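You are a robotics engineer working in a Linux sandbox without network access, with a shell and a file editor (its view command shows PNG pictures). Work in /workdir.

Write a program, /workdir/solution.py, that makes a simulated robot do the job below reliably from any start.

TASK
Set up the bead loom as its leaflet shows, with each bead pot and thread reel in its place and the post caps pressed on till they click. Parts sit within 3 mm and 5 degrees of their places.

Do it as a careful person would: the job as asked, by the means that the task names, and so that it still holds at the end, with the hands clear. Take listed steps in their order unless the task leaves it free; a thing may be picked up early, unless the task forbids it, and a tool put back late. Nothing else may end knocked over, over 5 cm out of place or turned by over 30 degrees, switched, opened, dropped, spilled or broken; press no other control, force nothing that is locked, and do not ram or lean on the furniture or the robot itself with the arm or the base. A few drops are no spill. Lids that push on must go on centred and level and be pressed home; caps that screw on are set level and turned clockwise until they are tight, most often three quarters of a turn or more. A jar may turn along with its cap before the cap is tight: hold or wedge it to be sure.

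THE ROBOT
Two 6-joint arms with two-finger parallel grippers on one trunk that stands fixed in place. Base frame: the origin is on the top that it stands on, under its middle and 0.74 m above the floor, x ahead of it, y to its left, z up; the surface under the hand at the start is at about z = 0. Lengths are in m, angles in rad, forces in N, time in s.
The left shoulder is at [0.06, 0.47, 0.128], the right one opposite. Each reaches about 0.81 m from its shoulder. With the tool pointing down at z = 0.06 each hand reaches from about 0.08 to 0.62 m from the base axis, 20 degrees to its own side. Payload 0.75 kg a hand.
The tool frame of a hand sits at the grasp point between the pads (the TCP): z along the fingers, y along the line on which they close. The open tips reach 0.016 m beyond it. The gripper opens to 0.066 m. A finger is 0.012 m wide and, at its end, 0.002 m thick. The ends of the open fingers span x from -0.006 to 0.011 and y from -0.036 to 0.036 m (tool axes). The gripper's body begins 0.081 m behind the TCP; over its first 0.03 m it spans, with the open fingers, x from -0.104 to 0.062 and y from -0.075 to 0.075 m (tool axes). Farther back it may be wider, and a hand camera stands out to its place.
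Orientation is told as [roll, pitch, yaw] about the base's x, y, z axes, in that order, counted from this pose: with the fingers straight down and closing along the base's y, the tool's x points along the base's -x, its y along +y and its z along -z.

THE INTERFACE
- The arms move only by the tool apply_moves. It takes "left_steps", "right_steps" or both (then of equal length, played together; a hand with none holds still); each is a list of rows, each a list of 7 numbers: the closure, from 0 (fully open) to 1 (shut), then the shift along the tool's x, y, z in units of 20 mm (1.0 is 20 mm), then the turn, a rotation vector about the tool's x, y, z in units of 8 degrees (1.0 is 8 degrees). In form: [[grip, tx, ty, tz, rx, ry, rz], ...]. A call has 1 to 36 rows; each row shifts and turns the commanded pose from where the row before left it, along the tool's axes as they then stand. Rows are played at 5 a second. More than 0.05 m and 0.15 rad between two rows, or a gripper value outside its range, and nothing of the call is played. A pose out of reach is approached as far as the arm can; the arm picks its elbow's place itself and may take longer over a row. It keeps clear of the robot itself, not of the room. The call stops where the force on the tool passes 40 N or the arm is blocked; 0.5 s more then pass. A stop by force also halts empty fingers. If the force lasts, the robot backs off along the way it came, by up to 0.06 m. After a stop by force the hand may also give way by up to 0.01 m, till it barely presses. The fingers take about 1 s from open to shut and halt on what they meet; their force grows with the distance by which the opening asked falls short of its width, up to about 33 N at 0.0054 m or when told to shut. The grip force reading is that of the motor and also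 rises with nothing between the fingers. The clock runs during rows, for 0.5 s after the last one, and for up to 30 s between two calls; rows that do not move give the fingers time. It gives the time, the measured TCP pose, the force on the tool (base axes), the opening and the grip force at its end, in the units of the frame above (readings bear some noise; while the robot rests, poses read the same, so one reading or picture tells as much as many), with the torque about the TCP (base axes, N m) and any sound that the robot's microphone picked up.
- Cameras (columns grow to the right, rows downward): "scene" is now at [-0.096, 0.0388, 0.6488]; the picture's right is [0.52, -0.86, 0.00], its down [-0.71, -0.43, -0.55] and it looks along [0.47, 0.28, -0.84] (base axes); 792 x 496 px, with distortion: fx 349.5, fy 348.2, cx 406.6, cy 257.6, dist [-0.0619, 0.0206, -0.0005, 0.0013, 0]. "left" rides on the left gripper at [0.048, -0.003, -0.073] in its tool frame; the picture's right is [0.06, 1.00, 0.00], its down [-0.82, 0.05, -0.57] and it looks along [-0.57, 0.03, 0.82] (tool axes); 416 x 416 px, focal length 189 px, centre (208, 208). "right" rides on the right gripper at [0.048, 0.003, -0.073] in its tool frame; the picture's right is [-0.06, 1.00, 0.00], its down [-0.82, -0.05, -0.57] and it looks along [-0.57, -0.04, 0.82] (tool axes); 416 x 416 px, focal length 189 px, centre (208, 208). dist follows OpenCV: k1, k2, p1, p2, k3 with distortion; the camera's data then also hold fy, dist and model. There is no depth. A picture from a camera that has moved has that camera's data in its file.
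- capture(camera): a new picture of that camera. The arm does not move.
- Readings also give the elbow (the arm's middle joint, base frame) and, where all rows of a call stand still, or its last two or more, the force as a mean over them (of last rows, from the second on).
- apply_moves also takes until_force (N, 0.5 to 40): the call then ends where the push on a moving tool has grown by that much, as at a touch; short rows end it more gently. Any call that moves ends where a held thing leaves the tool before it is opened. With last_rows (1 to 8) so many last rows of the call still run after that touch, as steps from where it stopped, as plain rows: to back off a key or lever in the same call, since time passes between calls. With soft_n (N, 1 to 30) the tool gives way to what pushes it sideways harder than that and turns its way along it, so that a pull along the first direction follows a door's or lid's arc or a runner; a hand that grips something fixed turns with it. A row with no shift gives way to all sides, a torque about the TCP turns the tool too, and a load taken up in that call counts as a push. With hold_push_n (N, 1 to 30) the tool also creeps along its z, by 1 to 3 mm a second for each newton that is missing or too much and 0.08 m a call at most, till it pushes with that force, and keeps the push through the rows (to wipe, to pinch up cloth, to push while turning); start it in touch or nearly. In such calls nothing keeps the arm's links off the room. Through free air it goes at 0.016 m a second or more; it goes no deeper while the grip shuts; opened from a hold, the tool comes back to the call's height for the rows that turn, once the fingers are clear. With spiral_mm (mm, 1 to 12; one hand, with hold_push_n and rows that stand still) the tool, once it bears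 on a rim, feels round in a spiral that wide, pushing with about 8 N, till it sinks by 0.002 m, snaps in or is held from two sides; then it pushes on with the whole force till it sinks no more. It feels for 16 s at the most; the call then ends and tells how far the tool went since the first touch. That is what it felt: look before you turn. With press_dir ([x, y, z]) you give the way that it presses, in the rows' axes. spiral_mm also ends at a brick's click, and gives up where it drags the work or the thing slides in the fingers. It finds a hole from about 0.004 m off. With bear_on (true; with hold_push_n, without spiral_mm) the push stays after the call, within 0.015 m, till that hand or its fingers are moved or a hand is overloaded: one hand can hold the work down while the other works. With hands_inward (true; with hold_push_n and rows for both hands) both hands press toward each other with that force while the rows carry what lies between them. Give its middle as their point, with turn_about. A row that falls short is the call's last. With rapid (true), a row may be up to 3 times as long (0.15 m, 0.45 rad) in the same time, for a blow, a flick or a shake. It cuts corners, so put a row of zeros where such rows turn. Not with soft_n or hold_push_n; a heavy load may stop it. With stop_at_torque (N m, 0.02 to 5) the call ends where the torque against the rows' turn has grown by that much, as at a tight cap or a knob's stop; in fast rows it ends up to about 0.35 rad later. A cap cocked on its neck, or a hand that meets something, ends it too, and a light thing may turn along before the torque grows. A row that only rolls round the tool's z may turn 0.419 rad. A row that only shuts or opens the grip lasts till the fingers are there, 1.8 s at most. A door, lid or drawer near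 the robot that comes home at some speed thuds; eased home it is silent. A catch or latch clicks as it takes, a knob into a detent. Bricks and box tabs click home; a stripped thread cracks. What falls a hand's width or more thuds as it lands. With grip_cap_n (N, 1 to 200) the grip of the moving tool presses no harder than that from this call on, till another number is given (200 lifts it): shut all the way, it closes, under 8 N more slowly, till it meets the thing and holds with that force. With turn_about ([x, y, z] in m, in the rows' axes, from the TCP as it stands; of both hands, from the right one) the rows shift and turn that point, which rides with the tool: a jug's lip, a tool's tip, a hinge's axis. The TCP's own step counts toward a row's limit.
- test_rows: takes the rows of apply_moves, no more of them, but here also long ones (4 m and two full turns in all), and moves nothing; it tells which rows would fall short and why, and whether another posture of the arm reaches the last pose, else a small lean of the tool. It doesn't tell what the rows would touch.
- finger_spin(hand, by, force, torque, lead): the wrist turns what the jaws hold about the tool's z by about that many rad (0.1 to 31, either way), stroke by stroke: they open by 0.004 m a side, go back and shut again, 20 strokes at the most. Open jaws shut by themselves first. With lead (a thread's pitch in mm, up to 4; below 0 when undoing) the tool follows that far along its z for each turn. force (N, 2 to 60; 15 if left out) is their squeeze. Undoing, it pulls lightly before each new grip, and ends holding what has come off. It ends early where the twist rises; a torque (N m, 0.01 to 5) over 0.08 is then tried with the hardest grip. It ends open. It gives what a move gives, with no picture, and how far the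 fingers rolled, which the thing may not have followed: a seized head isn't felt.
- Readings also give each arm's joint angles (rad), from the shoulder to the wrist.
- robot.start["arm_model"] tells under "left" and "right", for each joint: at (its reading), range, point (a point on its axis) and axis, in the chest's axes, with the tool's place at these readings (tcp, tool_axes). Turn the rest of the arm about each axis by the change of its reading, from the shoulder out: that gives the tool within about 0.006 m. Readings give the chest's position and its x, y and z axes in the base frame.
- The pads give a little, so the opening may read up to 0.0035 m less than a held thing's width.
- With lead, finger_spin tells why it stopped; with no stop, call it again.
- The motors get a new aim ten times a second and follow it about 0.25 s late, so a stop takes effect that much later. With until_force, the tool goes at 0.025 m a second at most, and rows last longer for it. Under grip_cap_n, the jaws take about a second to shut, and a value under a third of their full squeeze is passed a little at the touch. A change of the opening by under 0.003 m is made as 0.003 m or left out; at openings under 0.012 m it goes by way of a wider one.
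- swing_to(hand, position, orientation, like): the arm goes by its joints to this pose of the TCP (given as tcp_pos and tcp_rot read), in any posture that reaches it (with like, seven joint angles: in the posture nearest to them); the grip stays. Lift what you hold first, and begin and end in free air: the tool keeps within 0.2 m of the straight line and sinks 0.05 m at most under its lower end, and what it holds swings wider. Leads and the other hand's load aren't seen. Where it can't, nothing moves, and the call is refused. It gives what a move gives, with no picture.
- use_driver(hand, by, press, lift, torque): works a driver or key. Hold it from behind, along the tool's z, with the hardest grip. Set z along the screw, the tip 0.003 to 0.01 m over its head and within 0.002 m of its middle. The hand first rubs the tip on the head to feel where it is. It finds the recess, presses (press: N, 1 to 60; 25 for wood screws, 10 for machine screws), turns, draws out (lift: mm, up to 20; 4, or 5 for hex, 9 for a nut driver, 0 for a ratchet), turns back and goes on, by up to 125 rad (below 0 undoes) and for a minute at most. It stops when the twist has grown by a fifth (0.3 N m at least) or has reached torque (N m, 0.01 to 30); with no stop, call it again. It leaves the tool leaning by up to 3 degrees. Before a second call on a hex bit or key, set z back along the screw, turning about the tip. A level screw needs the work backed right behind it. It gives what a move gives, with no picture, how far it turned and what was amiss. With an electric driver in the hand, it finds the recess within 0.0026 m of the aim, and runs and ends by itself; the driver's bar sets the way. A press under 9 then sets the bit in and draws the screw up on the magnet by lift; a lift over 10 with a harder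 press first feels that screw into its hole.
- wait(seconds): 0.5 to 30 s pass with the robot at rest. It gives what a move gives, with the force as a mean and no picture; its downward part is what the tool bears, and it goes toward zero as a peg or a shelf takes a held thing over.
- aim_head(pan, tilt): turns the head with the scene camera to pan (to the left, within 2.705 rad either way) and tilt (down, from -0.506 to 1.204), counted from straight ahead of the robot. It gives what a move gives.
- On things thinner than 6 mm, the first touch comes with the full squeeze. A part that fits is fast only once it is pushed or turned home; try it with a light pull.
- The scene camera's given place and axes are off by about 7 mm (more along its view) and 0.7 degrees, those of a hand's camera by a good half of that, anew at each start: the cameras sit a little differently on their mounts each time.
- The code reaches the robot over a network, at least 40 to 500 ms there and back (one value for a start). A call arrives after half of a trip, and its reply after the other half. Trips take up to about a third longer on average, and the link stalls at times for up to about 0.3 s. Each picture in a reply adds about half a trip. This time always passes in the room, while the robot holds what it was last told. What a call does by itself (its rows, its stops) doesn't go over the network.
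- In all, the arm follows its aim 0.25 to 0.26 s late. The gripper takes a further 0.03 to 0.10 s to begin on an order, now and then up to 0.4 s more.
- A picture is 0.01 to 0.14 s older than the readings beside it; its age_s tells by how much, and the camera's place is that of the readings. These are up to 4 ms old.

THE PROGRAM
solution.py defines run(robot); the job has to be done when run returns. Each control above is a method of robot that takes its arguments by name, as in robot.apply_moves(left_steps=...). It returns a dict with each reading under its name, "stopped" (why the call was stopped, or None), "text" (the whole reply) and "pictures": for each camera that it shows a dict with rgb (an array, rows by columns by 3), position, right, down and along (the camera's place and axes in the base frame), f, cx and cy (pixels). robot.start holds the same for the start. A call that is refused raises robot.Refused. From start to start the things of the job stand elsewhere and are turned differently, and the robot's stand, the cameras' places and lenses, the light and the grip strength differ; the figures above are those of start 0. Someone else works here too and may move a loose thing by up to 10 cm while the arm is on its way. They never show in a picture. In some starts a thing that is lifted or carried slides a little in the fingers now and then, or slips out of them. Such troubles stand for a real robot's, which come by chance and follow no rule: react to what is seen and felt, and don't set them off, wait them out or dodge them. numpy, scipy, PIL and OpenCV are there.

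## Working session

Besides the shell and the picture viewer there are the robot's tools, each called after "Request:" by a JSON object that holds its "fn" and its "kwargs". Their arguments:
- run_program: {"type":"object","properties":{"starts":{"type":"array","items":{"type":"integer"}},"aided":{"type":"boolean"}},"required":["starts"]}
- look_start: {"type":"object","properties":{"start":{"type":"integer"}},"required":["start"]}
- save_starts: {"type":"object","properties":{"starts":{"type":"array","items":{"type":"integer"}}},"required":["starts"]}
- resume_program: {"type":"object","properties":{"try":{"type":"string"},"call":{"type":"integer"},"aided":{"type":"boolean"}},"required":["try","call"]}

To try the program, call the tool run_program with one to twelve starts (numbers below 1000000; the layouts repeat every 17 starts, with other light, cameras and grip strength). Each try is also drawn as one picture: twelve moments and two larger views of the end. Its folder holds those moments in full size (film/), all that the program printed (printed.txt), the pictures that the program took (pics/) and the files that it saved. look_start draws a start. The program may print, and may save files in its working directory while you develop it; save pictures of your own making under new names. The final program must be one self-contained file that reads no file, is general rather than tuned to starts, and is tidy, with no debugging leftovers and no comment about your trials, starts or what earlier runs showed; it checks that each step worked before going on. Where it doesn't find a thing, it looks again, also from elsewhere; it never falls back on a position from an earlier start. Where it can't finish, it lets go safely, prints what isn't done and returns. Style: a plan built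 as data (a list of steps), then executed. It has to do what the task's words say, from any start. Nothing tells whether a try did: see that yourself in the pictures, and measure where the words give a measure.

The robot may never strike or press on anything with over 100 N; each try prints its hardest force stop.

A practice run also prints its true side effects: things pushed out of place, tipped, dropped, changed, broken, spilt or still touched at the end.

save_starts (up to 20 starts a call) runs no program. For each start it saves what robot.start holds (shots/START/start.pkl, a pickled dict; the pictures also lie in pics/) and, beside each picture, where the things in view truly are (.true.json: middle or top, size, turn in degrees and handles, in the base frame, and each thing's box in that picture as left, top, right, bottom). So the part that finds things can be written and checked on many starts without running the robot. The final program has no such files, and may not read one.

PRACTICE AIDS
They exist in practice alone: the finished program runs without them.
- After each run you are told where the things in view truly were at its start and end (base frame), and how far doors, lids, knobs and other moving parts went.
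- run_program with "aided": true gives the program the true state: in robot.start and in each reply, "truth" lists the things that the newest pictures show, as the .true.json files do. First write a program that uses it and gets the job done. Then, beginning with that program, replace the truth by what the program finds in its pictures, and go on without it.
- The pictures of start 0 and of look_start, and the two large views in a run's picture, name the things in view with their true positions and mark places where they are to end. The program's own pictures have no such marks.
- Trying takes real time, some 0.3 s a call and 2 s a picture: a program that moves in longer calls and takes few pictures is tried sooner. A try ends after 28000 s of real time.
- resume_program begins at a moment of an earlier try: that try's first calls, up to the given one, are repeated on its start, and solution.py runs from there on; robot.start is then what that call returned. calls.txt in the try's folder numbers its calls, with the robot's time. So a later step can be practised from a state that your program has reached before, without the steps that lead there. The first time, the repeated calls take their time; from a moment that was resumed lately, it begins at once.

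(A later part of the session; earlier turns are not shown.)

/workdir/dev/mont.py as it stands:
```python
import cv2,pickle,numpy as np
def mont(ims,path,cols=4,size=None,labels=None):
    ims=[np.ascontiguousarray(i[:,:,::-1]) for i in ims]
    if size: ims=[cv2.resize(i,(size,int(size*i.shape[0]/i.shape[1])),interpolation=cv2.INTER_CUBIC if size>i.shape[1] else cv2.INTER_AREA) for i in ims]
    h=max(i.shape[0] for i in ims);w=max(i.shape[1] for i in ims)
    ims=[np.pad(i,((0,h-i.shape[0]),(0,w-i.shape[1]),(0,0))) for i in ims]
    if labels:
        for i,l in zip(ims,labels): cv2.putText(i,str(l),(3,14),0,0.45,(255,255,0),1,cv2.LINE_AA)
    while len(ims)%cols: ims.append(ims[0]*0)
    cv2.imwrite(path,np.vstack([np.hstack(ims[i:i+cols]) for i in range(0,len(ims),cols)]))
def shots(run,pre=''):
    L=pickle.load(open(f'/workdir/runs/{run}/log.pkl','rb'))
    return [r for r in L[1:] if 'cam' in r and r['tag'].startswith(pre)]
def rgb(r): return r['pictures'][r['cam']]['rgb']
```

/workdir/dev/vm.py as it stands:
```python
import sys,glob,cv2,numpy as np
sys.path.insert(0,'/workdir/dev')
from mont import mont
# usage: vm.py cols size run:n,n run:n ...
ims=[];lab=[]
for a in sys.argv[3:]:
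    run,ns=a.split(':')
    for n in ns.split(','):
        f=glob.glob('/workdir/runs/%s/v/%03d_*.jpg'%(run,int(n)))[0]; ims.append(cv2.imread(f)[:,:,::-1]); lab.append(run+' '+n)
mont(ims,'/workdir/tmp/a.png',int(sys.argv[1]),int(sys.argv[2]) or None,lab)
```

Request:
{"fn": "run_program", "kwargs": {"starts": [18,19,20,21,22,23,24,25], "aided": true}}

```text
start 18: the program ran to its end; ended at 118 s after 61 calls; force stops 0; side effects: none; picture: runs/013_start18/film.png
truly, at the start (base frame, m): loom base middle [0.283, 0.154, 0.024], turned -87.0 degrees; slotted post middle [0.095, 0.113, 0.032], turned -53.0 degrees; slotted post middle [0.446, 0.441, 0.032], turned -76.0 degrees; slotted post middle [0.162, 0.311, 0.032], turned 126.0 degrees; slotted post middle [0.106, 0.187, 0.032], turned 67.0 degrees; warp roller middle [0.213, 0.423, 0.012], turned 147.0 degrees; warp comb middle [0.047, 0.309, 0.03], turned 22.0 degrees; warp roller middle [0.428, 0.198, 0.012], turned -14.0 degrees; warp comb middle [0.355, 0.448, 0.03], turned 102.0 degrees; red bead pot middle [0.09, 0.028, 0.014], turned 88.0 degrees; white bead pot middle [0.202, -0.079, 0.014], turned -126.0 degrees; blue bead pot middle [0.252, -0.197, 0.014], turned -71.0 degrees; black thread reel middle [0.499, -0.15, 0.019], turned 144.0 degrees; yellow thread reel middle [0.332, -0.071, 0.019], turned -176.0 degrees; post cap middle [0.405, -0.053, 0.008], turned 24.0 degrees; post cap middle [0.418, -0.11, 0.008], turned 80.0 degrees
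truly, at the end (base frame, m): loom base middle [0.283, 0.154, 0.024], turned -87.0 degrees; slotted post middle [0.095, 0.113, 0.032], turned -53.0 degrees; slotted post middle [0.446, 0.441, 0.032], turned -76.0 degrees; slotted post middle [0.162, 0.311, 0.032], turned 126.0 degrees; slotted post middle [0.106, 0.187, 0.032], turned 67.0 degrees; warp roller middle [0.213, 0.423, 0.012], turned 147.0 degrees; warp comb middle [0.047, 0.309, 0.03], turned 22.0 degrees; warp roller middle [0.428, 0.198, 0.012], turned -14.0 degrees; warp comb middle [0.355, 0.448, 0.03], turned 102.0 degrees; red bead pot middle [0.09, 0.028, 0.014], turned 88.0 degrees; white bead pot middle [0.202, -0.079, 0.014], turned -126.0 degrees; blue bead pot middle [0.252, -0.197, 0.014], turned -71.0 degrees; black thread reel middle [0.499, -0.15, 0.019], turned 144.0 degrees; yellow thread reel middle [0.332, -0.071, 0.019], turned -176.0 degrees; post cap middle [0.405, -0.053, 0.008], turned 24.0 degrees; post cap middle [0.418, -0.11, 0.008], turned 80.0 degrees
red pot at -56, -26 mm: no red pot is in sight
red pot at -56, -26 mm: no red pot is in sight
red pot at -56, -26 mm: no red pot is in sight
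red pot at -56, -26 mm: no red pot is in sight
red pot at -56, -26 mm: no red pot is in sight
red pot at -56, -26 mm: no red pot is in sight
Giving up: the red pot did not get to its place

start 19: the program ran to its end; ended at 1094 s after 608 calls; force stops 0; side effects: none; picture: runs/013_start19/film.png
truly, at the start (base frame, m): loom base middle [0.264, 0.112, 0.024], turned -83.0 degrees; slotted post middle [0.276, 0.323, 0.032], turned -76.0 degrees; slotted post middle [0.13, 0.213, 0.032], turned -144.0 degrees; slotted post middle [0.439, 0.26, 0.032], turned -41.0 degrees; slotted post middle [0.092, 0.037, 0.032], turned -18.0 degrees; warp roller middle [0.391, 0.21, 0.012], turned -3.0 degrees; warp comb middle [0.439, 0.332, 0.03], turned -100.0 degrees; warp roller middle [0.382, -0.033, 0.012], turned 2.0 degrees; warp comb middle [0.042, 0.311, 0.03], turned -174.0 degrees; red bead pot middle [0.297, -0.107, 0.014], turned 33.0 degrees; white bead pot middle [0.439, -0.067, 0.014], turned 97.0 degrees; blue bead pot middle [0.109, -0.184, 0.014], turned -4.0 degrees; black thread reel middle [0.412, -0.147, 0.019], turned 46.0 degrees; yellow thread reel middle [0.443, 0.05, 0.019], turned 78.0 degrees; post cap middle [0.187, -0.155, 0.008], turned -175.0 degrees; post cap middle [0.203, -0.208, 0.008], turned 68.0 degrees
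truly, at the end (base frame, m): loom base middle [0.264, 0.112, 0.024], turned -83.0 degrees; slotted post middle [0.292, 0.262, 0.051], turned -83.0 degrees; slotted post middle [0.237, -0.037, 0.051], turned 98.0 degrees; slotted post middle [0.2, 0.25, 0.051], turned 97.0 degrees; slotted post middle [0.328, -0.026, 0.051], turned -83.0 degrees; warp roller middle [0.246, 0.256, 0.061], turned 97.0 degrees; warp comb middle [0.252, 0.213, 0.049], turned -83.0 degrees; warp roller middle [0.282, -0.031, 0.061], turned 97.0 degrees; warp comb middle [0.277, 0.011, 0.049], turned -83.0 degrees; red bead pot middle [0.231, 0.164, 0.033], turned -14.0 degrees; white bead pot middle [0.239, 0.11, 0.033], turned -129.0 degrees; blue bead pot middle [0.246, 0.054, 0.033], turned -51.0 degrees; black thread reel middle [0.296, 0.152, 0.038], turned 107.0 degrees; yellow thread reel middle [0.305, 0.082, 0.038], turned 68.0 degrees; post cap middle [0.207, 0.251, 0.085], turned 97.0 degrees; post cap middle [0.237, -0.037, 0.083], turned -82.0 degrees
yellow reel at 35, 36 mm: the loom is not where it was
post at 145, -46 mm: the post does not go home
post at 145, 46 mm: the loom is not where it was
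post at 145, 46 mm: the loom is not where it was
cap at -145, 46 mm: the loom is not where it was
cap at 145, 46 mm: no cap is in sight
cap at 145, 46 mm: no cap is in sight
cap at 145, 46 mm: the cap is not where it was
cap at 145, 46 mm: the cap is not where it was
cap at 145, 46 mm: no cap is in sight
cap at 145, 46 mm: no cap is in sight
Giving up: the cap did not get to its place

start 20: the program ran to its end; ended at 900 s after 490 calls; force stops 1, the hardest at 40 N; side effects: none; picture: runs/013_start20/film.png
truly, at the start (base frame, m): loom base middle [0.263, 0.211, 0.024], turned -92.0 degrees; slotted post middle [0.282, 0.492, 0.032], turned 41.0 degrees; slotted post middle [0.37, 0.466, 0.032], turned 2.0 degrees; slotted post middle [0.493, 0.5, 0.032], turned 103.0 degrees; slotted post middle [0.113, 0.201, 0.032], turned 131.0 degrees; warp roller middle [0.387, 0.269, 0.012], turned -3.0 degrees; warp comb middle [0.105, 0.297, 0.03], turned 159.0 degrees; warp roller middle [0.374, 0.077, 0.012], turned -6.0 degrees; warp comb middle [0.441, 0.32, 0.03], turned 11.0 degrees; red bead pot middle [0.211, -0.041, 0.014], turned 34.0 degrees; white bead pot middle [0.375, -0.062, 0.014], turned -3.0 degrees; blue bead pot middle [0.432, -0.076, 0.014], turned 87.0 degrees; black thread reel middle [0.43, 0.131, 0.019], turned -133.0 degrees; yellow thread reel middle [0.374, 0.395, 0.019], turned -70.0 degrees; post cap middle [0.44, 0.06, 0.008], turned 15.0 degrees; post cap middle [0.13, -0.055, 0.008], turned -84.0 degrees
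truly, at the end (base frame, m): loom base middle [0.263, 0.211, 0.024], turned -92.0 degrees; slotted post middle [0.314, 0.355, 0.051], turned -92.0 degrees; slotted post middle [0.222, 0.358, 0.051], turned -92.0 degrees; slotted post middle [0.212, 0.068, 0.051], turned 88.0 degrees; slotted post middle [0.303, 0.065, 0.051], turned -92.0 degrees; warp roller middle [0.267, 0.357, 0.061], turned 88.0 degrees; warp comb middle [0.26, 0.109, 0.049], turned -92.0 degrees; warp roller middle [0.258, 0.066, 0.061], turned -92.0 degrees; warp comb middle [0.267, 0.313, 0.049], turned 88.0 degrees; red bead pot middle [0.239, 0.268, 0.033], turned -40.0 degrees; white bead pot middle [0.237, 0.213, 0.033], turned -17.0 degrees; blue bead pot middle [0.235, 0.156, 0.033], turned 49.0 degrees; black thread reel middle [0.3, 0.245, 0.038], turned -117.0 degrees; yellow thread reel middle [0.298, 0.175, 0.038], turned -90.0 degrees; post cap middle [0.229, 0.357, 0.085], turned -92.0 degrees; post cap middle [0.314, 0.355, 0.083], turned -92.0 degrees

start 21: the program ran to its end; ended at 555 s after 325 calls; force stops 0; side effects: none; picture: runs/013_start21/film.png
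truly, at the start (base frame, m): loom base middle [0.258, 0.096, 0.024], turned -87.0 degrees; slotted post middle [0.456, 0.057, 0.032], turned -163.0 degrees; slotted post middle [0.081, 0.136, 0.032], turned -5.0 degrees; slotted post middle [0.413, 0.161, 0.032], turned -74.0 degrees; slotted post middle [0.149, 0.292, 0.032], turned -169.0 degrees; warp roller middle [0.431, 0.398, 0.012], turned -6.0 degrees; warp comb middle [0.05, 0.263, 0.03], turned 4.0 degrees; warp roller middle [0.553, -0.226, 0.012], turned 163.0 degrees; warp comb middle [0.322, 0.37, 0.03], turned 163.0 degrees; red bead pot middle [0.207, -0.241, 0.014], turned -92.0 degrees; white bead pot middle [0.288, -0.148, 0.014], turned 93.0 degrees; blue bead pot middle [0.385, 0.037, 0.014], turned -90.0 degrees; black thread reel middle [0.435, -0.047, 0.019], turned -3.0 degrees; yellow thread reel middle [0.441, 0.213, 0.019], turned 31.0 degrees; post cap middle [0.436, -0.132, 0.008], turned 87.0 degrees; post cap middle [0.107, -0.248, 0.008], turned -48.0 degrees
truly, at the end (base frame, m): loom base middle [0.261, 0.097, 0.024], turned -87.0 degrees; slotted post middle [0.299, 0.244, 0.051], turned -87.0 degrees; slotted post middle [0.222, -0.05, 0.051], turned 93.0 degrees; slotted post middle [0.207, 0.239, 0.051], turned -87.0 degrees; slotted post middle [0.122, 0.299, 0.011], turned 109.0 degrees; warp roller middle [0.431, 0.398, 0.012], turned -6.0 degrees; warp comb middle [0.265, -0.005, 0.049], turned 93.0 degrees; warp roller middle [0.553, -0.226, 0.012], turned 163.0 degrees; warp comb middle [0.255, 0.199, 0.049], turned -87.0 degrees; red bead pot middle [0.232, 0.152, 0.033], turned 107.0 degrees; white bead pot middle [0.235, 0.096, 0.033], turned 24.0 degrees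; blue bead pot middle [0.237, 0.039, 0.033], turned -177.0 degrees; black thread reel middle [0.295, 0.134, 0.038], turned -73.0 degrees; yellow thread reel middle [0.299, 0.063, 0.038], turned 70.0 degrees; post cap middle [0.436, -0.132, 0.008], turned 87.0 degrees; post cap middle [0.107, -0.248, 0.008], turned -48.0 degrees
post at -145, 46 mm: the loom is not where it was
post at 145, 46 mm: the fingers have not closed on the post as they should
post at 145, 46 mm: no post is in sight
post at 145, 46 mm: no post is in sight
post at 145, 46 mm: no post is in sight
post at 145, 46 mm: no post is in sight
post at 145, 46 mm: no post is in sight
Giving up: the post did not get to its place

start 22: the program ran to its end; ended at 424 s after 224 calls; force stops 0; side effects: none; picture: runs/013_start22/film.png
truly, at the start (base frame, m): loom base middle [0.27, 0.081, 0.024], turned -83.0 degrees; slotted post middle [0.377, 0.348, 0.032], turned -47.0 degrees; slotted post middle [0.455, 0.211, 0.032], turned -105.0 degrees; slotted post middle [0.45, 0.35, 0.032], turned 2.0 degrees; slotted post middle [0.311, 0.348, 0.032], turned 122.0 degrees; warp roller middle [0.385, 0.175, 0.012], turned 0.0 degrees; warp comb middle [0.186, 0.414, 0.03], turned 163.0 degrees; warp roller middle [0.385, -0.015, 0.012], turned 0.0 degrees; warp comb middle [0.071, 0.211, 0.03], turned 105.0 degrees; red bead pot middle [0.053, -0.081, 0.014], turned 150.0 degrees; white bead pot middle [0.366, -0.154, 0.014], turned -68.0 degrees; blue bead pot middle [0.436, 0.008, 0.014], turned -103.0 degrees; black thread reel middle [0.449, 0.127, 0.019], turned -74.0 degrees; yellow thread reel middle [0.345, 0.433, 0.019], turned -115.0 degrees; post cap middle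 [0.188, -0.186, 0.008], turned -24.0 degrees; post cap middle [0.401, -0.231, 0.008], turned 42.0 degrees
truly, at the end (base frame, m): loom base middle [0.271, 0.084, 0.024], turned -83.0 degrees; slotted post middle [0.377, 0.348, 0.032], turned -47.0 degrees; slotted post middle [0.455, 0.211, 0.032], turned -105.0 degrees; slotted post middle [0.45, 0.35, 0.032], turned 2.0 degrees; slotted post middle [0.311, 0.348, 0.032], turned 122.0 degrees; warp roller middle [0.385, 0.175, 0.012], turned 0.0 degrees; warp comb middle [0.186, 0.414, 0.03], turned 163.0 degrees; warp roller middle [0.385, -0.015, 0.012], turned 0.0 degrees; warp comb middle [0.258, 0.185, 0.049], turned 97.0 degrees; red bead pot middle [0.238, 0.135, 0.033], turned 102.0 degrees; white bead pot middle [0.245, 0.081, 0.033], turned -43.0 degrees; blue bead pot middle [0.252, 0.026, 0.033], turned -24.0 degrees; black thread reel middle [0.302, 0.123, 0.038], turned -48.0 degrees; yellow thread reel middle [0.311, 0.054, 0.038], turned -179.0 degrees; post cap middle [0.188, -0.186, 0.008], turned -24.0 degrees; post cap middle [0.401, -0.231, 0.008], turned 42.0 degrees
comb at 102, 0 mm: the left arm stopped: out of reach
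comb at 102, 0 mm: the left arm stopped: out of reach
comb at 102, 0 mm: the left arm stopped: out of reach
comb at 102, 0 mm: the left arm stopped: out of reach
comb at 102, 0 mm: the left arm stopped: out of reach
comb at 102, 0 mm: the left arm stopped: stopped in row 2 (left hand): the arm was blocked (forearm on something outside); the commanded pose is now the measured one
Giving up: the comb did not get to its place

start 23: the program ran to its end; ended at 1158 s after 641 calls; force stops 0; side effects: none; picture: runs/013_start23/film.png
truly, at the start (base frame, m): loom base middle [0.174, 0.065, 0.024], turned 97.0 degrees; slotted post middle [0.258, 0.273, 0.032], turned -8.0 degrees; slotted post middle [0.32, 0.352, 0.032], turned 24.0 degrees; slotted post middle [0.314, 0.469, 0.032], turned -128.0 degrees; slotted post middle [0.253, 0.329, 0.032], turned 161.0 degrees; warp roller middle [0.422, 0.482, 0.012], turned 118.0 degrees; warp comb middle [0.42, 0.314, 0.03], turned -89.0 degrees; warp roller middle [0.345, 0.009, 0.012], turned 14.0 degrees; warp comb middle [0.301, 0.178, 0.03], turned 178.0 degrees; red bead pot middle [0.199, -0.209, 0.014], turned -179.0 degrees; white bead pot middle [0.378, -0.107, 0.014], turned 162.0 degrees; blue bead pot middle [0.058, -0.185, 0.014], turned 51.0 degrees; black thread reel middle [0.3, -0.166, 0.019], turned 162.0 degrees; yellow thread reel middle [0.391, 0.132, 0.019], turned 61.0 degrees; post cap middle [0.428, 0.059, 0.008], turned 76.0 degrees; post cap middle [0.46, -0.177, 0.008], turned -170.0 degrees
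truly, at the end (base frame, m): loom base middle [0.174, 0.068, 0.024], turned 98.0 degrees; slotted post middle [0.199, 0.218, 0.051], turned -82.0 degrees; slotted post middle [0.148, -0.082, 0.051], turned -82.0 degrees; slotted post middle [0.24, -0.069, 0.051], turned 98.0 degrees; slotted post middle [0.108, 0.205, 0.051], turned 98.0 degrees; warp roller middle [0.154, 0.212, 0.061], turned -82.0 degrees; warp comb middle [0.188, -0.033, 0.049], turned -82.0 degrees; warp roller middle [0.193, -0.076, 0.061], turned 98.0 degrees; warp comb middle [0.16, 0.169, 0.049], turned -82.0 degrees; red bead pot middle [0.207, 0.016, 0.033], turned 61.0 degrees; white bead pot middle [0.2, 0.071, 0.033], turned -121.0 degrees; blue bead pot middle [0.192, 0.127, 0.033], turned 21.0 degrees; black thread reel middle [0.143, 0.028, 0.038], turned 133.0 degrees; yellow thread reel middle [0.134, 0.098, 0.038], turned 14.0 degrees; post cap middle [0.155, -0.194, 0.008], turned 150.0 degrees; post cap middle [0.24, -0.069, 0.083], turned 98.0 degrees
post at -145, 46 mm: the loom is not where it was
post at -145, 46 mm: the loom is not where it was
post at -145, 46 mm: the loom is not where it was
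cap at -145, 46 mm: the loom is not where it was
cap at -145, 46 mm: the loom is not where it was
cap at -145, 46 mm: the loom is not where it was
cap at -145, 46 mm: the loom is not where it was

start 24: the program ran to its end; ended at 200 s after 110 calls; force stops 0; side effects: none; picture: runs/013_start24/film.png
truly, at the start (base frame, m): loom base middle [0.27, 0.08, 0.024], turned -90.0 degrees; slotted post middle [0.445, 0.376, 0.032], turned 87.0 degrees; slotted post middle [0.401, 0.111, 0.032], turned 95.0 degrees; slotted post middle [0.191, 0.343, 0.032], turned -64.0 degrees; slotted post middle [0.508, 0.396, 0.032], turned -126.0 degrees; warp roller middle [0.089, 0.138, 0.012], turned -10.0 degrees; warp comb middle [0.435, 0.291, 0.03], turned -35.0 degrees; warp roller middle [0.402, -0.064, 0.012], turned 8.0 degrees; warp comb middle [0.347, 0.375, 0.03], turned -26.0 degrees; red bead pot middle [0.076, -0.116, 0.014], turned -109.0 degrees; white bead pot middle [0.419, 0.053, 0.014], turned 8.0 degrees; blue bead pot middle [0.489, -0.24, 0.014], turned -36.0 degrees; black thread reel middle [0.163, -0.08, 0.019], turned -52.0 degrees; yellow thread reel middle [0.452, 0.18, 0.019], turned -159.0 degrees; post cap middle [0.466, -0.121, 0.008], turned -93.0 degrees; post cap middle [0.462, -0.053, 0.008], turned 26.0 degrees
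truly, at the end (base frame, m): loom base middle [0.27, 0.08, 0.024], turned -90.0 degrees; slotted post middle [0.445, 0.376, 0.032], turned 87.0 degrees; slotted post middle [0.401, 0.111, 0.032], turned 95.0 degrees; slotted post middle [0.191, 0.343, 0.032], turned -64.0 degrees; slotted post middle [0.508, 0.396, 0.032], turned -126.0 degrees; warp roller middle [0.089, 0.138, 0.012], turned -10.0 degrees; warp comb middle [0.435, 0.291, 0.03], turned -35.0 degrees; warp roller middle [0.402, -0.064, 0.012], turned 8.0 degrees; warp comb middle [0.347, 0.375, 0.03], turned -26.0 degrees; red bead pot middle [0.244, 0.135, 0.033], turned -163.0 degrees; white bead pot middle [0.244, 0.08, 0.033], turned -28.0 degrees; blue bead pot middle [0.489, -0.24, 0.014], turned -36.0 degrees; black thread reel middle [0.163, -0.08, 0.019], turned -52.0 degrees; yellow thread reel middle [0.452, 0.18, 0.019], turned -159.0 degrees; post cap middle [0.466, -0.121, 0.008], turned -93.0 degrees; post cap middle [0.462, -0.053, 0.008], turned 26.0 degrees
blue pot at 56, -26 mm: no blue pot is in sight
blue pot at 56, -26 mm: no blue pot is in sight
blue pot at 56, -26 mm: no blue pot is in sight
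blue pot at 56, -26 mm: no blue pot is in sight
blue pot at 56, -26 mm: no blue pot is in sight
blue pot at 56, -26 mm: no blue pot is in sight
Giving up: the blue pot did not get to its place

start 25: the program ran to its end; ended at 912 s after 544 calls; force stops 0; side effects: none; picture: runs/013_start25/film.png
truly, at the start (base frame, m): loom base middle [0.26, 0.123, 0.024], turned -91.0 degrees; slotted post middle [0.557, 0.397, 0.032], turned 88.0 degrees; slotted post middle [0.025, 0.197, 0.032], turned -170.0 degrees; slotted post middle [0.093, 0.321, 0.032], turned 108.0 degrees; slotted post middle [0.326, 0.34, 0.032], turned -32.0 degrees; warp roller middle [0.442, 0.201, 0.012], turned -4.0 degrees; warp comb middle [0.245, 0.492, 0.03], turned 42.0 degrees; warp roller middle [0.367, -0.01, 0.012], turned 0.0 degrees; warp comb middle [0.342, 0.497, 0.03], turned 138.0 degrees; red bead pot middle [0.18, -0.181, 0.014], turned -119.0 degrees; white bead pot middle [0.39, -0.165, 0.014], turned -160.0 degrees; blue bead pot middle [0.447, -0.018, 0.014], turned -171.0 degrees; black thread reel middle [0.13, -0.007, 0.019], turned 14.0 degrees; yellow thread reel middle [0.383, 0.364, 0.019], turned -100.0 degrees; post cap middle [0.478, -0.139, 0.008], turned -102.0 degrees; post cap middle [0.154, -0.095, 0.008], turned 43.0 degrees
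truly, at the end (base frame, m): loom base middle [0.26, 0.117, 0.024], turned -91.0 degrees; slotted post middle [0.309, 0.261, 0.051], turned 89.0 degrees; slotted post middle [0.303, -0.029, 0.051], turned -91.0 degrees; slotted post middle [0.21, -0.027, 0.051], turned -91.0 degrees; slotted post middle [0.217, 0.263, 0.051], turned -92.0 degrees; warp roller middle [0.265, 0.262, 0.061], turned 89.0 degrees; warp comb middle [0.258, 0.015, 0.049], turned 89.0 degrees; warp roller middle [0.256, -0.028, 0.061], turned -91.0 degrees; warp comb middle [0.262, 0.219, 0.049], turned 89.0 degrees; red bead pot middle [0.236, 0.174, 0.033], turned -99.0 degrees; white bead pot middle [0.234, 0.118, 0.033], turned -126.0 degrees; blue bead pot middle [0.232, 0.062, 0.033], turned -102.0 degrees; black thread reel middle [0.297, 0.151, 0.038], turned 13.0 degrees; yellow thread reel middle [0.295, 0.082, 0.038], turned -137.0 degrees; post cap middle [0.217, 0.263, 0.083], turned -92.0 degrees; post cap middle [0.3, 0.261, 0.085], turned -92.0 degrees
white pot at 0, -26 mm: the white pot is not where it was
roller at 145, 0 mm: the loom is not where it was
roller at 145, 0 mm: the roller does not go home
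cap at -145, -46 mm: the loom is not where it was
```

```bash
cd /workdir; for s in 20 25; do echo "== $s"; grep -E "touched|pressed|let go cap|check.*cap|at entry|heard|!!" runs/013_start$s/log.txt | awk '/touched/{f=1} f' | cut -c1-200; done
```

```text
== 20
 700 c371 touched [0.5 0.5 5.7 | -0.1 0.1 0.0] [2.7, 0.3, 5.2] cap [0.226, 0.358, 0.09] yaw -92 z [0.082, 0.099]
 705 c373 let go cap [0.227, 0.358, 0.088] yaw -93 z [0.076, 0.099]
 705 c374 096_check support 0.59 off [1.0 -0.1 -0.3 | -0.1 -0.1 -0.3] cap err [-3.7 -1.1 -5.3] 0.3
 715 c380 pressed 15 [1.2 0.1 5.4 | -0.2 -0.5 0.0] [3.0, -0.1, 14.8] [] cap [0.227, 0.357, 0.086] yaw -93 z [0.072, 0.099]
 718 c381 pressed 22 [2.0 -0.1 5.0 | -0.3 -0.7 0.0] [2.0, 2.1, 26.5] [] cap [0.227, 0.357, 0.085] yaw -93 z [0.072, 0.099]
 720 c382 !! apply_moves stopped in row 6 (left hand): the force on the tool passed its limit at 40 N (the readings are from after the  {}
 720 c382 pressed 30 [2.6 -0.3 5.3 | -0.4 -1.0 0.2] [-1.0, 1.6, 1.7] [] cap [0.227, 0.357, 0.086] yaw -93 z [0.072, 0.099]
 722 c385 098_check support 0.59 off [1.3 -0.3 -0.5 | 0.1 -0.0 0.0] cap err [-4.4 -0.2 -2.5] -0.3
 758 c405 at entry [-0.3 0.1 9.9 | 0.1 0.1 -0.0]
 760 c406 touched [-1.5 0.7 6.7 | 0.2 0.3 0.1] [-2.1, 1.1, -0.7] cap [0.314, 0.355, 0.09] yaw -92 z [0.082, 0.099]
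 763 c408 let go cap [0.314, 0.355, 0.084] yaw -92 z [0.076, 0.092]
 763 c409 104_check support 0.51 off [-0.3 0.8 3.7 | -0.1 -0.0 0.0] cap err [0.1 -0.6 2.7] -0.2
 774 c415 !! apply_moves  {'heard': 'snap'}
 774 c415 pressed 15 [0.4 -0.4 3.1 | -0.4 -0.5 -0.1] [2.1, -0.3, 15.6] ['snap'] cap [0.314, 0.354, 0.083] yaw -92 z [0.074, 0.092]
 777 c418 106_check support 0.64 off [-0.3 0.6 -0.2 | -0.1 -0.1 -0.0] cap err [0.1 -0.8 -0.2] -0.2
 809 c438 at entry [0.3 -0.5 5.4 | -0.1 0.3 0.2]
 810 c439 touched [1.0 0.9 4.9 | 0.5 0.1 0.2] [1.1, 5.4, 3.7] 
 814 c442 112_check support 0.69 off [0.3 0.5 0.1 | -0.5 0.1 -0.2] cap err [-16.1 -288.6 -1.9] -0.2
 824 c448 pressed 15 [1.1 3.3 2.4 | 1.2 -0.4 -0.2] [1.3, 2.9, 17.5] [] 
 827 c449 !! apply_moves  {'heard': 'snap'}
 827 c449 pressed 22 [1.7 5.4 2.1 | 2.5 -0.7 -0.2] [0.7, 1.8, 25.2] ['snap'] 
 829 c452 114_check support 0.67 off [0.7 0.0 -0.6 | -0.6 -0.0 -0.2] cap err [-15.6 -289.1 -2.6] -0.2
 868 c472 at entry [0.5 0.3 10.5 | -0.2 -0.0 0.4]
 870 c473 touched [0.6 -0.5 9.4 | -0.0 -0.2 0.2] [-5.2, 11.6, -2.8] 
 874 c476 120_check support 0.66 off [1.3 0.2 3.9 | -0.0 0.2 -0.0] cap err [-7.9 -290.2 3.9] -0.1
 885 c482 pressed 15 [1.2 -2.3 3.0 | -2.2 -1.1 0.1] [3.6, -10.5, 17.2] [] 
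 887 c483 pressed 22 [1.6 -3.1 2.8 | -3.5 -1.8 0.2] [1.6, -8.3, 25.8] [] 
 890 c484 pressed 30 [1.9 -4.8 2.8 | -4.4 -2.4 0.2] [2.2, -8.8, 34.5] [] 
 892 c487 122_check support 0.90 off [-0.3 0.2 0.5 | -0.1 -0.0 0.1] cap err [-9.5 -290.2 0.5] 0.1
== 25
 706 c407 touched [-0.2 0.7 5.0 | 0.0 0.3 -0.2] [-2.8, 3.7, -2.0] cap [0.216, 0.264, 0.09] yaw -91 z [0.082, 0.099]
 709 c409 let go cap [0.217, 0.263, 0.084] yaw -91 z [0.076, 0.092]
 709 c410 105_check support 0.70 off [0.4 0.0 0.2 | 0.0 0.0 -0.1] cap err [4.9 2.1 -0.8] -0.3
 717 c416 !! apply_moves  {'heard': 'snap'}
 717 c416 pressed 15 [-0.6 -1.0 1.0 | -0.5 -0.3 -0.1] [1.2, 2.0, 12.4] ['snap'] cap [0.217, 0.262, 0.083] yaw -92 z [0.075, 0.092]
 720 c419 107_check support 0.72 off [0.2 -0.1 -0.0 | 0.0 0.0 -0.2] cap err [4.7 1.9 -0.0] 0.6
 801 c459 at entry [0.2 -0.1 10.3 | -0.2 -0.1 -0.1]
 802 c460 touched [0.0 0.7 7.6 | -0.3 -0.3 -0.2] [-0.8, 0.4, 0.6] cap [0.308, 0.262, 0.092] yaw -91 z [0.083, 0.102]
 805 c462 let go cap [0.304, 0.264, 0.089] yaw -98 z [0.071, 0.107]
 805 c463 115_check support 0.19 off [-0.1 2.0 7.9 | -0.3 0.0 0.0] cap err [9.5 1.1 1.9] 6.8
 814 c469 pressed 15 [-0.5 -1.9 7.7 | -0.6 -0.3 0.1] [1.4, 0.6, 20.0] [] cap [0.305, 0.26, 0.086] yaw -90 z [0.073, 0.099]
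 816 c470 pressed 22 [-0.9 -2.2 7.5 | -0.7 -0.4 0.1] [2.0, 0.5, 24.1] [] cap [0.305, 0.26, 0.086] yaw -90 z [0.072, 0.099]
 818 c471 pressed 30 [-1.0 -2.7 7.2 | -1.0 -0.6 0.2] [2.3, 0.6, 33.5] [] cap [0.305, 0.26, 0.086] yaw -90 z [0.072, 0.099]
 821 c474 117_check support 0.23 off [-0.0 -0.3 4.0 | 0.0 -0.0 0.0] cap err [13.6 1.9 2.0] 0.8
 847 c494 at entry [-0.0 0.2 8.8 | 0.2 0.2 -0.4]
 849 c495 touched [-0.3 -1.1 6.7 | -0.1 0.3 -0.3] [-2.6, -5.2, -2.0] 
 851 c498 123_check support 0.73 off [0.4 0.4 0.2 | 0.1 0.0 0.1] cap err [-1.2 -287.4 0.2] 0.9
 860 c504 pressed 15 [0.1 1.7 5.4 | 1.0 -0.2 -0.2] [2.6, 0.2, 18.1] [] 
 862 c505 pressed 22 [0.7 2.4 4.6 | 1.8 -0.5 -0.2] [4.5, 2.6, 25.6] [] 
 864 c506 pressed 30 [1.8 4.4 4.3 | 3.0 -0.7 -0.3] [5.4, 4.2, 34.1] [] 
 867 c509 125_check support 0.66 off [0.3 -0.1 -0.6 | -0.1 -0.1 0.1] cap err [-1.3 -287.9 -0.6] 0.8
 890 c528 at entry [0.6 0.6 9.3 | 0.1 -0.2 -0.1]
 892 c529 touched [0.4 2.5 6.7 | 0.6 -0.4 -0.0] [-1.1, -2.0, 2.0] 
 895 c532 131_check support 0.72 off [-0.2 -0.9 2.8 | -0.4 -0.0 0.1] cap err [7.1 -288.7 0.8] 0.9
 904 c538 !! apply_moves  {'heard': 'snap'}
 904 c538 pressed 15 [1.4 0.7 2.4 | 1.0 -0.7 -0.0] [-0.7, -2.0, 17.0] ['snap'] 
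 906 c541 133_check support 0.72 off [0.1 0.2 -0.2 | -0.2 -0.0 0.3] cap err [7.4 -287.6 -2.2] 1.0
```

```bash
cd /workdir
grep -h survey runs/013_start18/log.txt | head -4 | cut -c1-150;grep -h survey runs/013_start24/log.txt | head -6 | cut -c1-150;  grep -h -E "survey|spot" runs/013_start19/log.txt | tail -12 | cut -c1-150; grep -E "==|SETB|touched|pressed|gripped|check|END" runs/013_start23/log.txt | tail -38 | cut -c1-170
```

```text
   6 c6 001_survey missing ['red pot', 'post'] leaflets 2 merits post:0.69 comb:0.67 pot:0.62 reel:0.61 cpu 8
  15 c8 002_survey missing ['red pot', 'post'] leaflets 2 merits post:0.69 comb:0.67 pot:0.62 reel:0.61 cpu 8
  17 c10 003_survey missing ['red pot', 'post'] leaflets 2 merits post:0.69 comb:0.67 pot:0.62 reel:0.61 cpu 9
  50 c27 010_survey missing ['red pot', 'post'] leaflets 2 merits comb:0.73 post:0.71 reel:0.63 pot:0.61 cpu 16
  10 c6 001_survey missing ['blue pot'] leaflets 2 merits comb:0.72 reel:0.70 post:0.68 post:0.49 cpu 7
  18 c8 002_survey missing ['blue pot'] leaflets 2 merits comb:0.72 reel:0.70 post:0.68 post:0.49 cpu 8
  21 c10 003_survey missing ['blue pot'] leaflets 2 merits comb:0.72 reel:0.70 post:0.68 post:0.49 cpu 9
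  61 c27 010_survey missing ['blue pot'] leaflets 2 merits comb:0.72 post:0.67 reel:0.64 post:0.51 cpu 15
  68 c29 011_survey missing ['blue pot'] leaflets 2 merits comb:0.72 post:0.67 reel:0.64 post:0.51 cpu 16
  71 c31 012_survey missing ['blue pot'] leaflets 2 merits comb:0.72 post:0.67 reel:0.64 post:0.51 cpu 16
1052 c582 149_survey missing ['cap'] leaflets 2 merits  cpu 110
1055 c584 150_survey missing [] leaflets 2 merits cap:0.89 cpu 111
1061 c586 151_spot merit 0.00 support 0.04 moved [15.0 2.1 -0.0 | 0.0 0.0 -17.3] cap err [154.5 55.7 -77.0] 72.6
1069 c590 152_survey missing ['cap'] leaflets 2 merits  cpu 112
1071 c592 153_survey missing [] leaflets 2 merits cap:0.89 cpu 112
1075 c594 154_spot merit 0.00 support 0.03 moved [-13.3 14.0 0.0 | 0.0 0.0 85.0] cap err [126.3 67.7 -77.0] -5.0
1080 c598 155_survey missing ['cap'] leaflets 2 merits  cpu 113
1083 c600 156_survey missing ['cap'] leaflets 2 merits  cpu 114
1086 c602 157_survey missing ['cap'] leaflets 2 merits  cpu 114
1088 c604 158_survey missing ['cap'] leaflets 2 merits  cpu 115
1091 c606 159_survey missing ['cap'] leaflets 2 merits  cpu 115
1093 c608 160_survey missing ['cap'] leaflets 2 merits  cpu 116
 774 c418 gripped width 33.0 off [0.7 0.8 1.4 | 0.1 -0.1 0.3]
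 790 c428 touched [0.8 0.0 -0.5 | -0.0 -0.0 -0.0] [-0.6, -1.7, 0.7] cap [0.239, -0.069, 0.084] yaw 98 z [0.076, 0.093]
 793 c431 107_check support 0.83 off [0.5 -0.2 0.2 | 0.0 0.1 0.1] cap err [-1.3 -0.0 -0.8] -0.7
 803 c437 pressed 15 [1.7 2.6 -0.2 | 1.0 -0.3 -0.2] [1.5, 2.0, 18.8] ['snap'] cap [0.24, -0.067, 0.083] yaw 98 z [0.074, 0.093]
 806 c440 109_check support 0.74 off [0.5 0.1 -0.1 | -0.0 0.1 0.2] cap err [-2.2 0.3 -0.1] -0.7
 806 c440 == cap at -145, 46 mm final right from [428.7 59.3 8.0] axis y lean -36 roll 0.00 cost 0.8 3.0 0.0 cpu 74
 822 c450 gripped width 29.1 off [-0.3 1.9 0.1 | 0.0 -0.2 -0.2]
 832 c457 SETBACK the loom is not where it was
 847 c466 SETBACK the loom is not where it was
 877 c477 == cap at -145, 46 mm final right from [339.7 -100.1 8.0] axis x lean 12 roll 0.00 cost 0.1 1.9 0.0 cpu 84
 893 c487 gripped width 33.0 off [-1.3 -0.9 -1.9 | -0.1 0.1 0.1]
 897 c490 SETBACK the loom is not where it was
 908 c495 SETBACK the loom is not where it was
 929 c506 == cap at -145, 46 mm final right from [191.0 -199.5 8.0] axis x lean -24 roll 0.00 cost 0.5 1.8 0.0 cpu 87
 947 c516 gripped width 33.0 off [-0.9 0.8 -1.1 | -0.1 0.2 -0.0]
 959 c526 touched [-2.3 -2.1 7.6 | -0.1 0.5 0.2] [-1.6, -2.6, -1.2] cap [0.146, -0.084, 0.091] yaw 98 z [0.083, 0.1]
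 962 c529 129_check support 0.17 off [0.7 -0.0 3.6 | 0.0 0.0 -0.1] cap err [7.7 10.2 0.6] -16.9
 972 c535 pressed 15 [1.8 5.1 5.7 | 2.1 -0.1 -0.6] [5.1, 6.8, 21.3] [] cap [0.135, -0.09, 0.091] yaw 110 z [0.081, 0.1]
 974 c536 pressed 22 [2.4 5.8 5.5 | 2.5 -0.1 -0.8] [5.4, 8.4, 26.1] [] cap [0.135, -0.089, 0.091] yaw 110 z [0.081, 0.1]
 976 c537 pressed 30 [5.2 6.7 5.1 | 3.3 -0.3 -1.1] [8.1, 5.9, 33.2] [] cap [0.138, -0.088, 0.091] yaw 110 z [0.082, 0.1]
 978 c540 131_check support 0.03 off [-0.1 -0.0 4.1 | 0.0 -0.0 0.0] cap err [-94.1 -10.8 4.1] -0.8
 978 c540 == cap at 145, -46 mm final left from [446.6 -17.8 8.0] axis x lean 24 roll 0.00 cost 0.9 1.1 0.0 cpu 89
1011 c553 gripped width 33.0 off [0.9 -1.3 -0.2 | 0.0 -0.1 -0.1]
1029 c563 touched [-0.6 -0.4 6.1 | -0.0 -0.0 -0.0] [-0.7, 0.5, -0.8] 
1033 c566 137_check support 0.75 off [-0.8 -0.2 0.1 | 0.0 -0.1 -0.1] cap err [-39.7 287.9 0.1] -0.9
1042 c572 pressed 15 [0.4 -0.5 2.5 | -0.7 0.1 0.3] [2.1, 2.2, 15.4] ['snap'] 
1045 c575 139_check support 0.74 off [-0.6 -0.2 -0.2 | -0.0 -0.1 -0.3] cap err [-39.5 287.8 -0.2] -1.1
1045 c575 == cap at 145, 46 mm RELAY to [340.0 0.0 8.0] right from [300.6 -254.0 8.0] axis x lean 12 roll 0.00 cost 2.1 0.2 4.2 cpu 91
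1057 c580 == cap at 145, 46 mm RELAY to [340.0 -25.0 8.0] right from [297.9 -256.2 7.3] axis y lean 12 roll 0.00 cost 3.0 0.2 4.3 cpu 91
1066 c586 == cap at 145, 46 mm RELAY to [340.0 0.0 8.0] right from [298.5 -255.6 6.1] axis x lean 12 roll 0.00 cost 4.5 0.2 4.2 cpu 92
1078 c595 gripped width 33.0 off [-0.5 -0.0 -1.5 | -0.1 0.1 0.2]
1095 c604 == cap at 145, 46 mm final left from [339.0 -2.5 8.0] axis x lean -12 roll 0.00 cost 0.1 1.6 0.0 cpu 92
1115 c615 gripped width 33.0 off [3.9 2.8 -0.8 | 0.1 -0.3 0.1]
1130 c625 touched [-1.5 -0.4 5.8 | -0.2 0.1 0.3] [-0.2, -0.5, -0.8] 
1133 c628 150_check support 0.88 off [-0.7 -0.7 -0.3 | 0.1 -0.4 -0.1] cap err [-130.7 275.5 -0.3] -1.0
1143 c634 pressed 15 [0.7 -0.7 0.8 | -0.8 0.0 0.1] [1.2, 2.8, 11.4] ['snap'] 
1146 c637 152_check support 0.92 off [-0.5 -0.4 -0.7 | 0.1 -0.5 -0.1] cap err [-130.5 275.8 -0.7] -0.9
1157 c641 END done 17 clicked 4 cpu 94
```

```bash
cd /workdir; python3 dev/vm.py 2 800 013_start18:1,2 013_start24:2 013_start19:150
```

```text
(no output)
```

View /workdir/tmp/a.png

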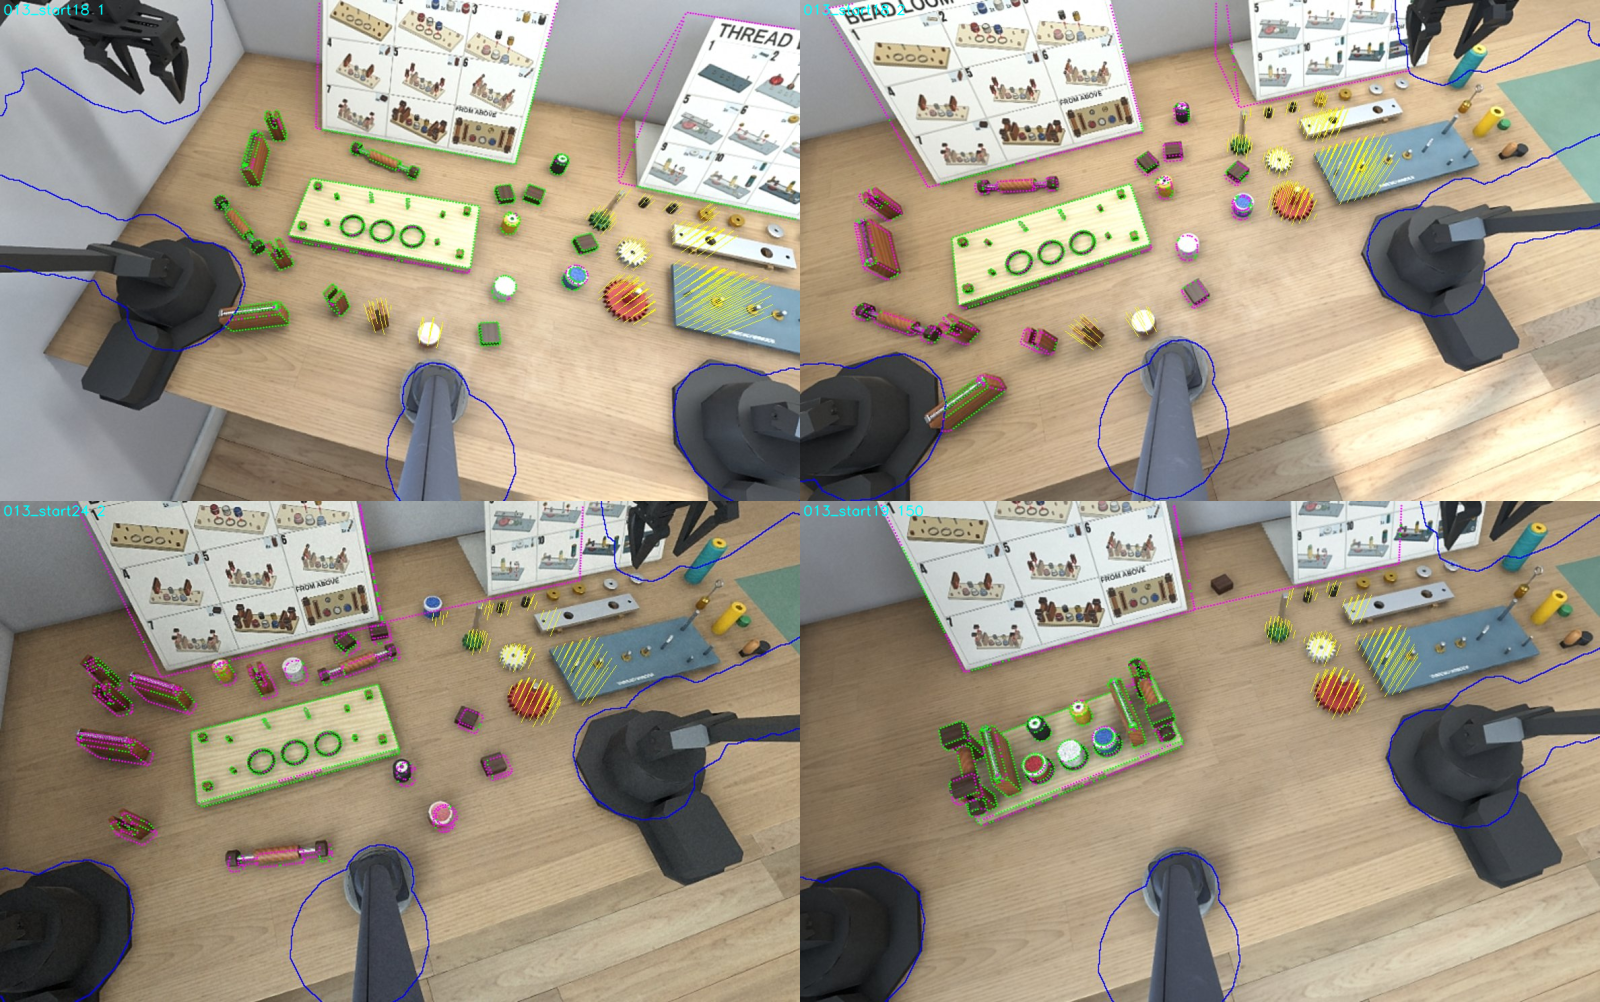

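```bash
cd /workdir; grep -E "seen False|not seen while" runs/013_start*/log.txt | cut -c10-150; python3 dev/vm.py 4 400 $(grep -E "seen False|not seen while" runs/013_start*/log.txt | sed -E 's/runs\/([^/]*)\/log.txt: *[0-9]+ c[0-9]+ ([0-9]+)_.*/\1:\2/' | head -16)
```

```text
start19/log.txt: 250 c132 038_loom not seen while spotting loom err [2.1 2.1 0.0] 0.5
start19/log.txt: 563 c315 086_loom seen False post err [1.4 2.3 -0.6] 0.4; loom err [2.1 0.9 0.0] 0.2
start19/log.txt: 588 c329 091_loom seen False post err [1.4 2.8 -0.8] 0.8; loom err [2.0 1.0 0.0] 0.2
start19/log.txt: 936 c508 128_loom seen False cap err [87.5 14.6 13.5] 1.4; loom err [1.4 1.0 0.0] 0.3
start21/log.txt: 399 c236 064_loom seen False post err [-0.0 1.1 -1.0] 0.3; loom err [0.5 2.1 0.0] 0.1
start23/log.txt: 467 c255 064_loom seen False post err [-2.6 3.7 0.3] -1.5; loom err [0.1 2.0 0.0] -0.9
start23/log.txt: 486 c264 067_loom seen False post err [-2.9 3.6 -0.1] -0.8; loom err [-0.1 2.1 0.0] -0.8
start23/log.txt: 510 c273 070_loom seen False post err [-1.9 2.9 0.9] -0.7; loom err [-0.1 2.2 0.0] -0.8
start23/log.txt: 832 c457 113_loom seen False cap err [-3.1 4.3 -1.3] -0.7; loom err [-0.4 1.6 0.0] -0.8
start23/log.txt: 847 c466 116_loom seen False cap err [-2.5 4.6 -1.2] -0.6; loom err [-0.3 1.7 0.0] -0.8
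start23/log.txt: 897 c490 120_loom seen False cap err [-0.3 2.5 -1.7] -0.6; loom err [-0.3 1.7 0.0] -0.8
start23/log.txt: 908 c495 122_loom seen False cap err [-0.7 3.3 -1.9] -0.9; loom err [-0.3 1.7 0.0] -0.8
start25/log.txt: 544 c324 085_loom not seen while spotting loom err [4.6 2.3 0.0] -0.2
start25/log.txt: 672 c385 098_loom not seen while spotting loom err [4.4 2.1 0.0] -0.2
```

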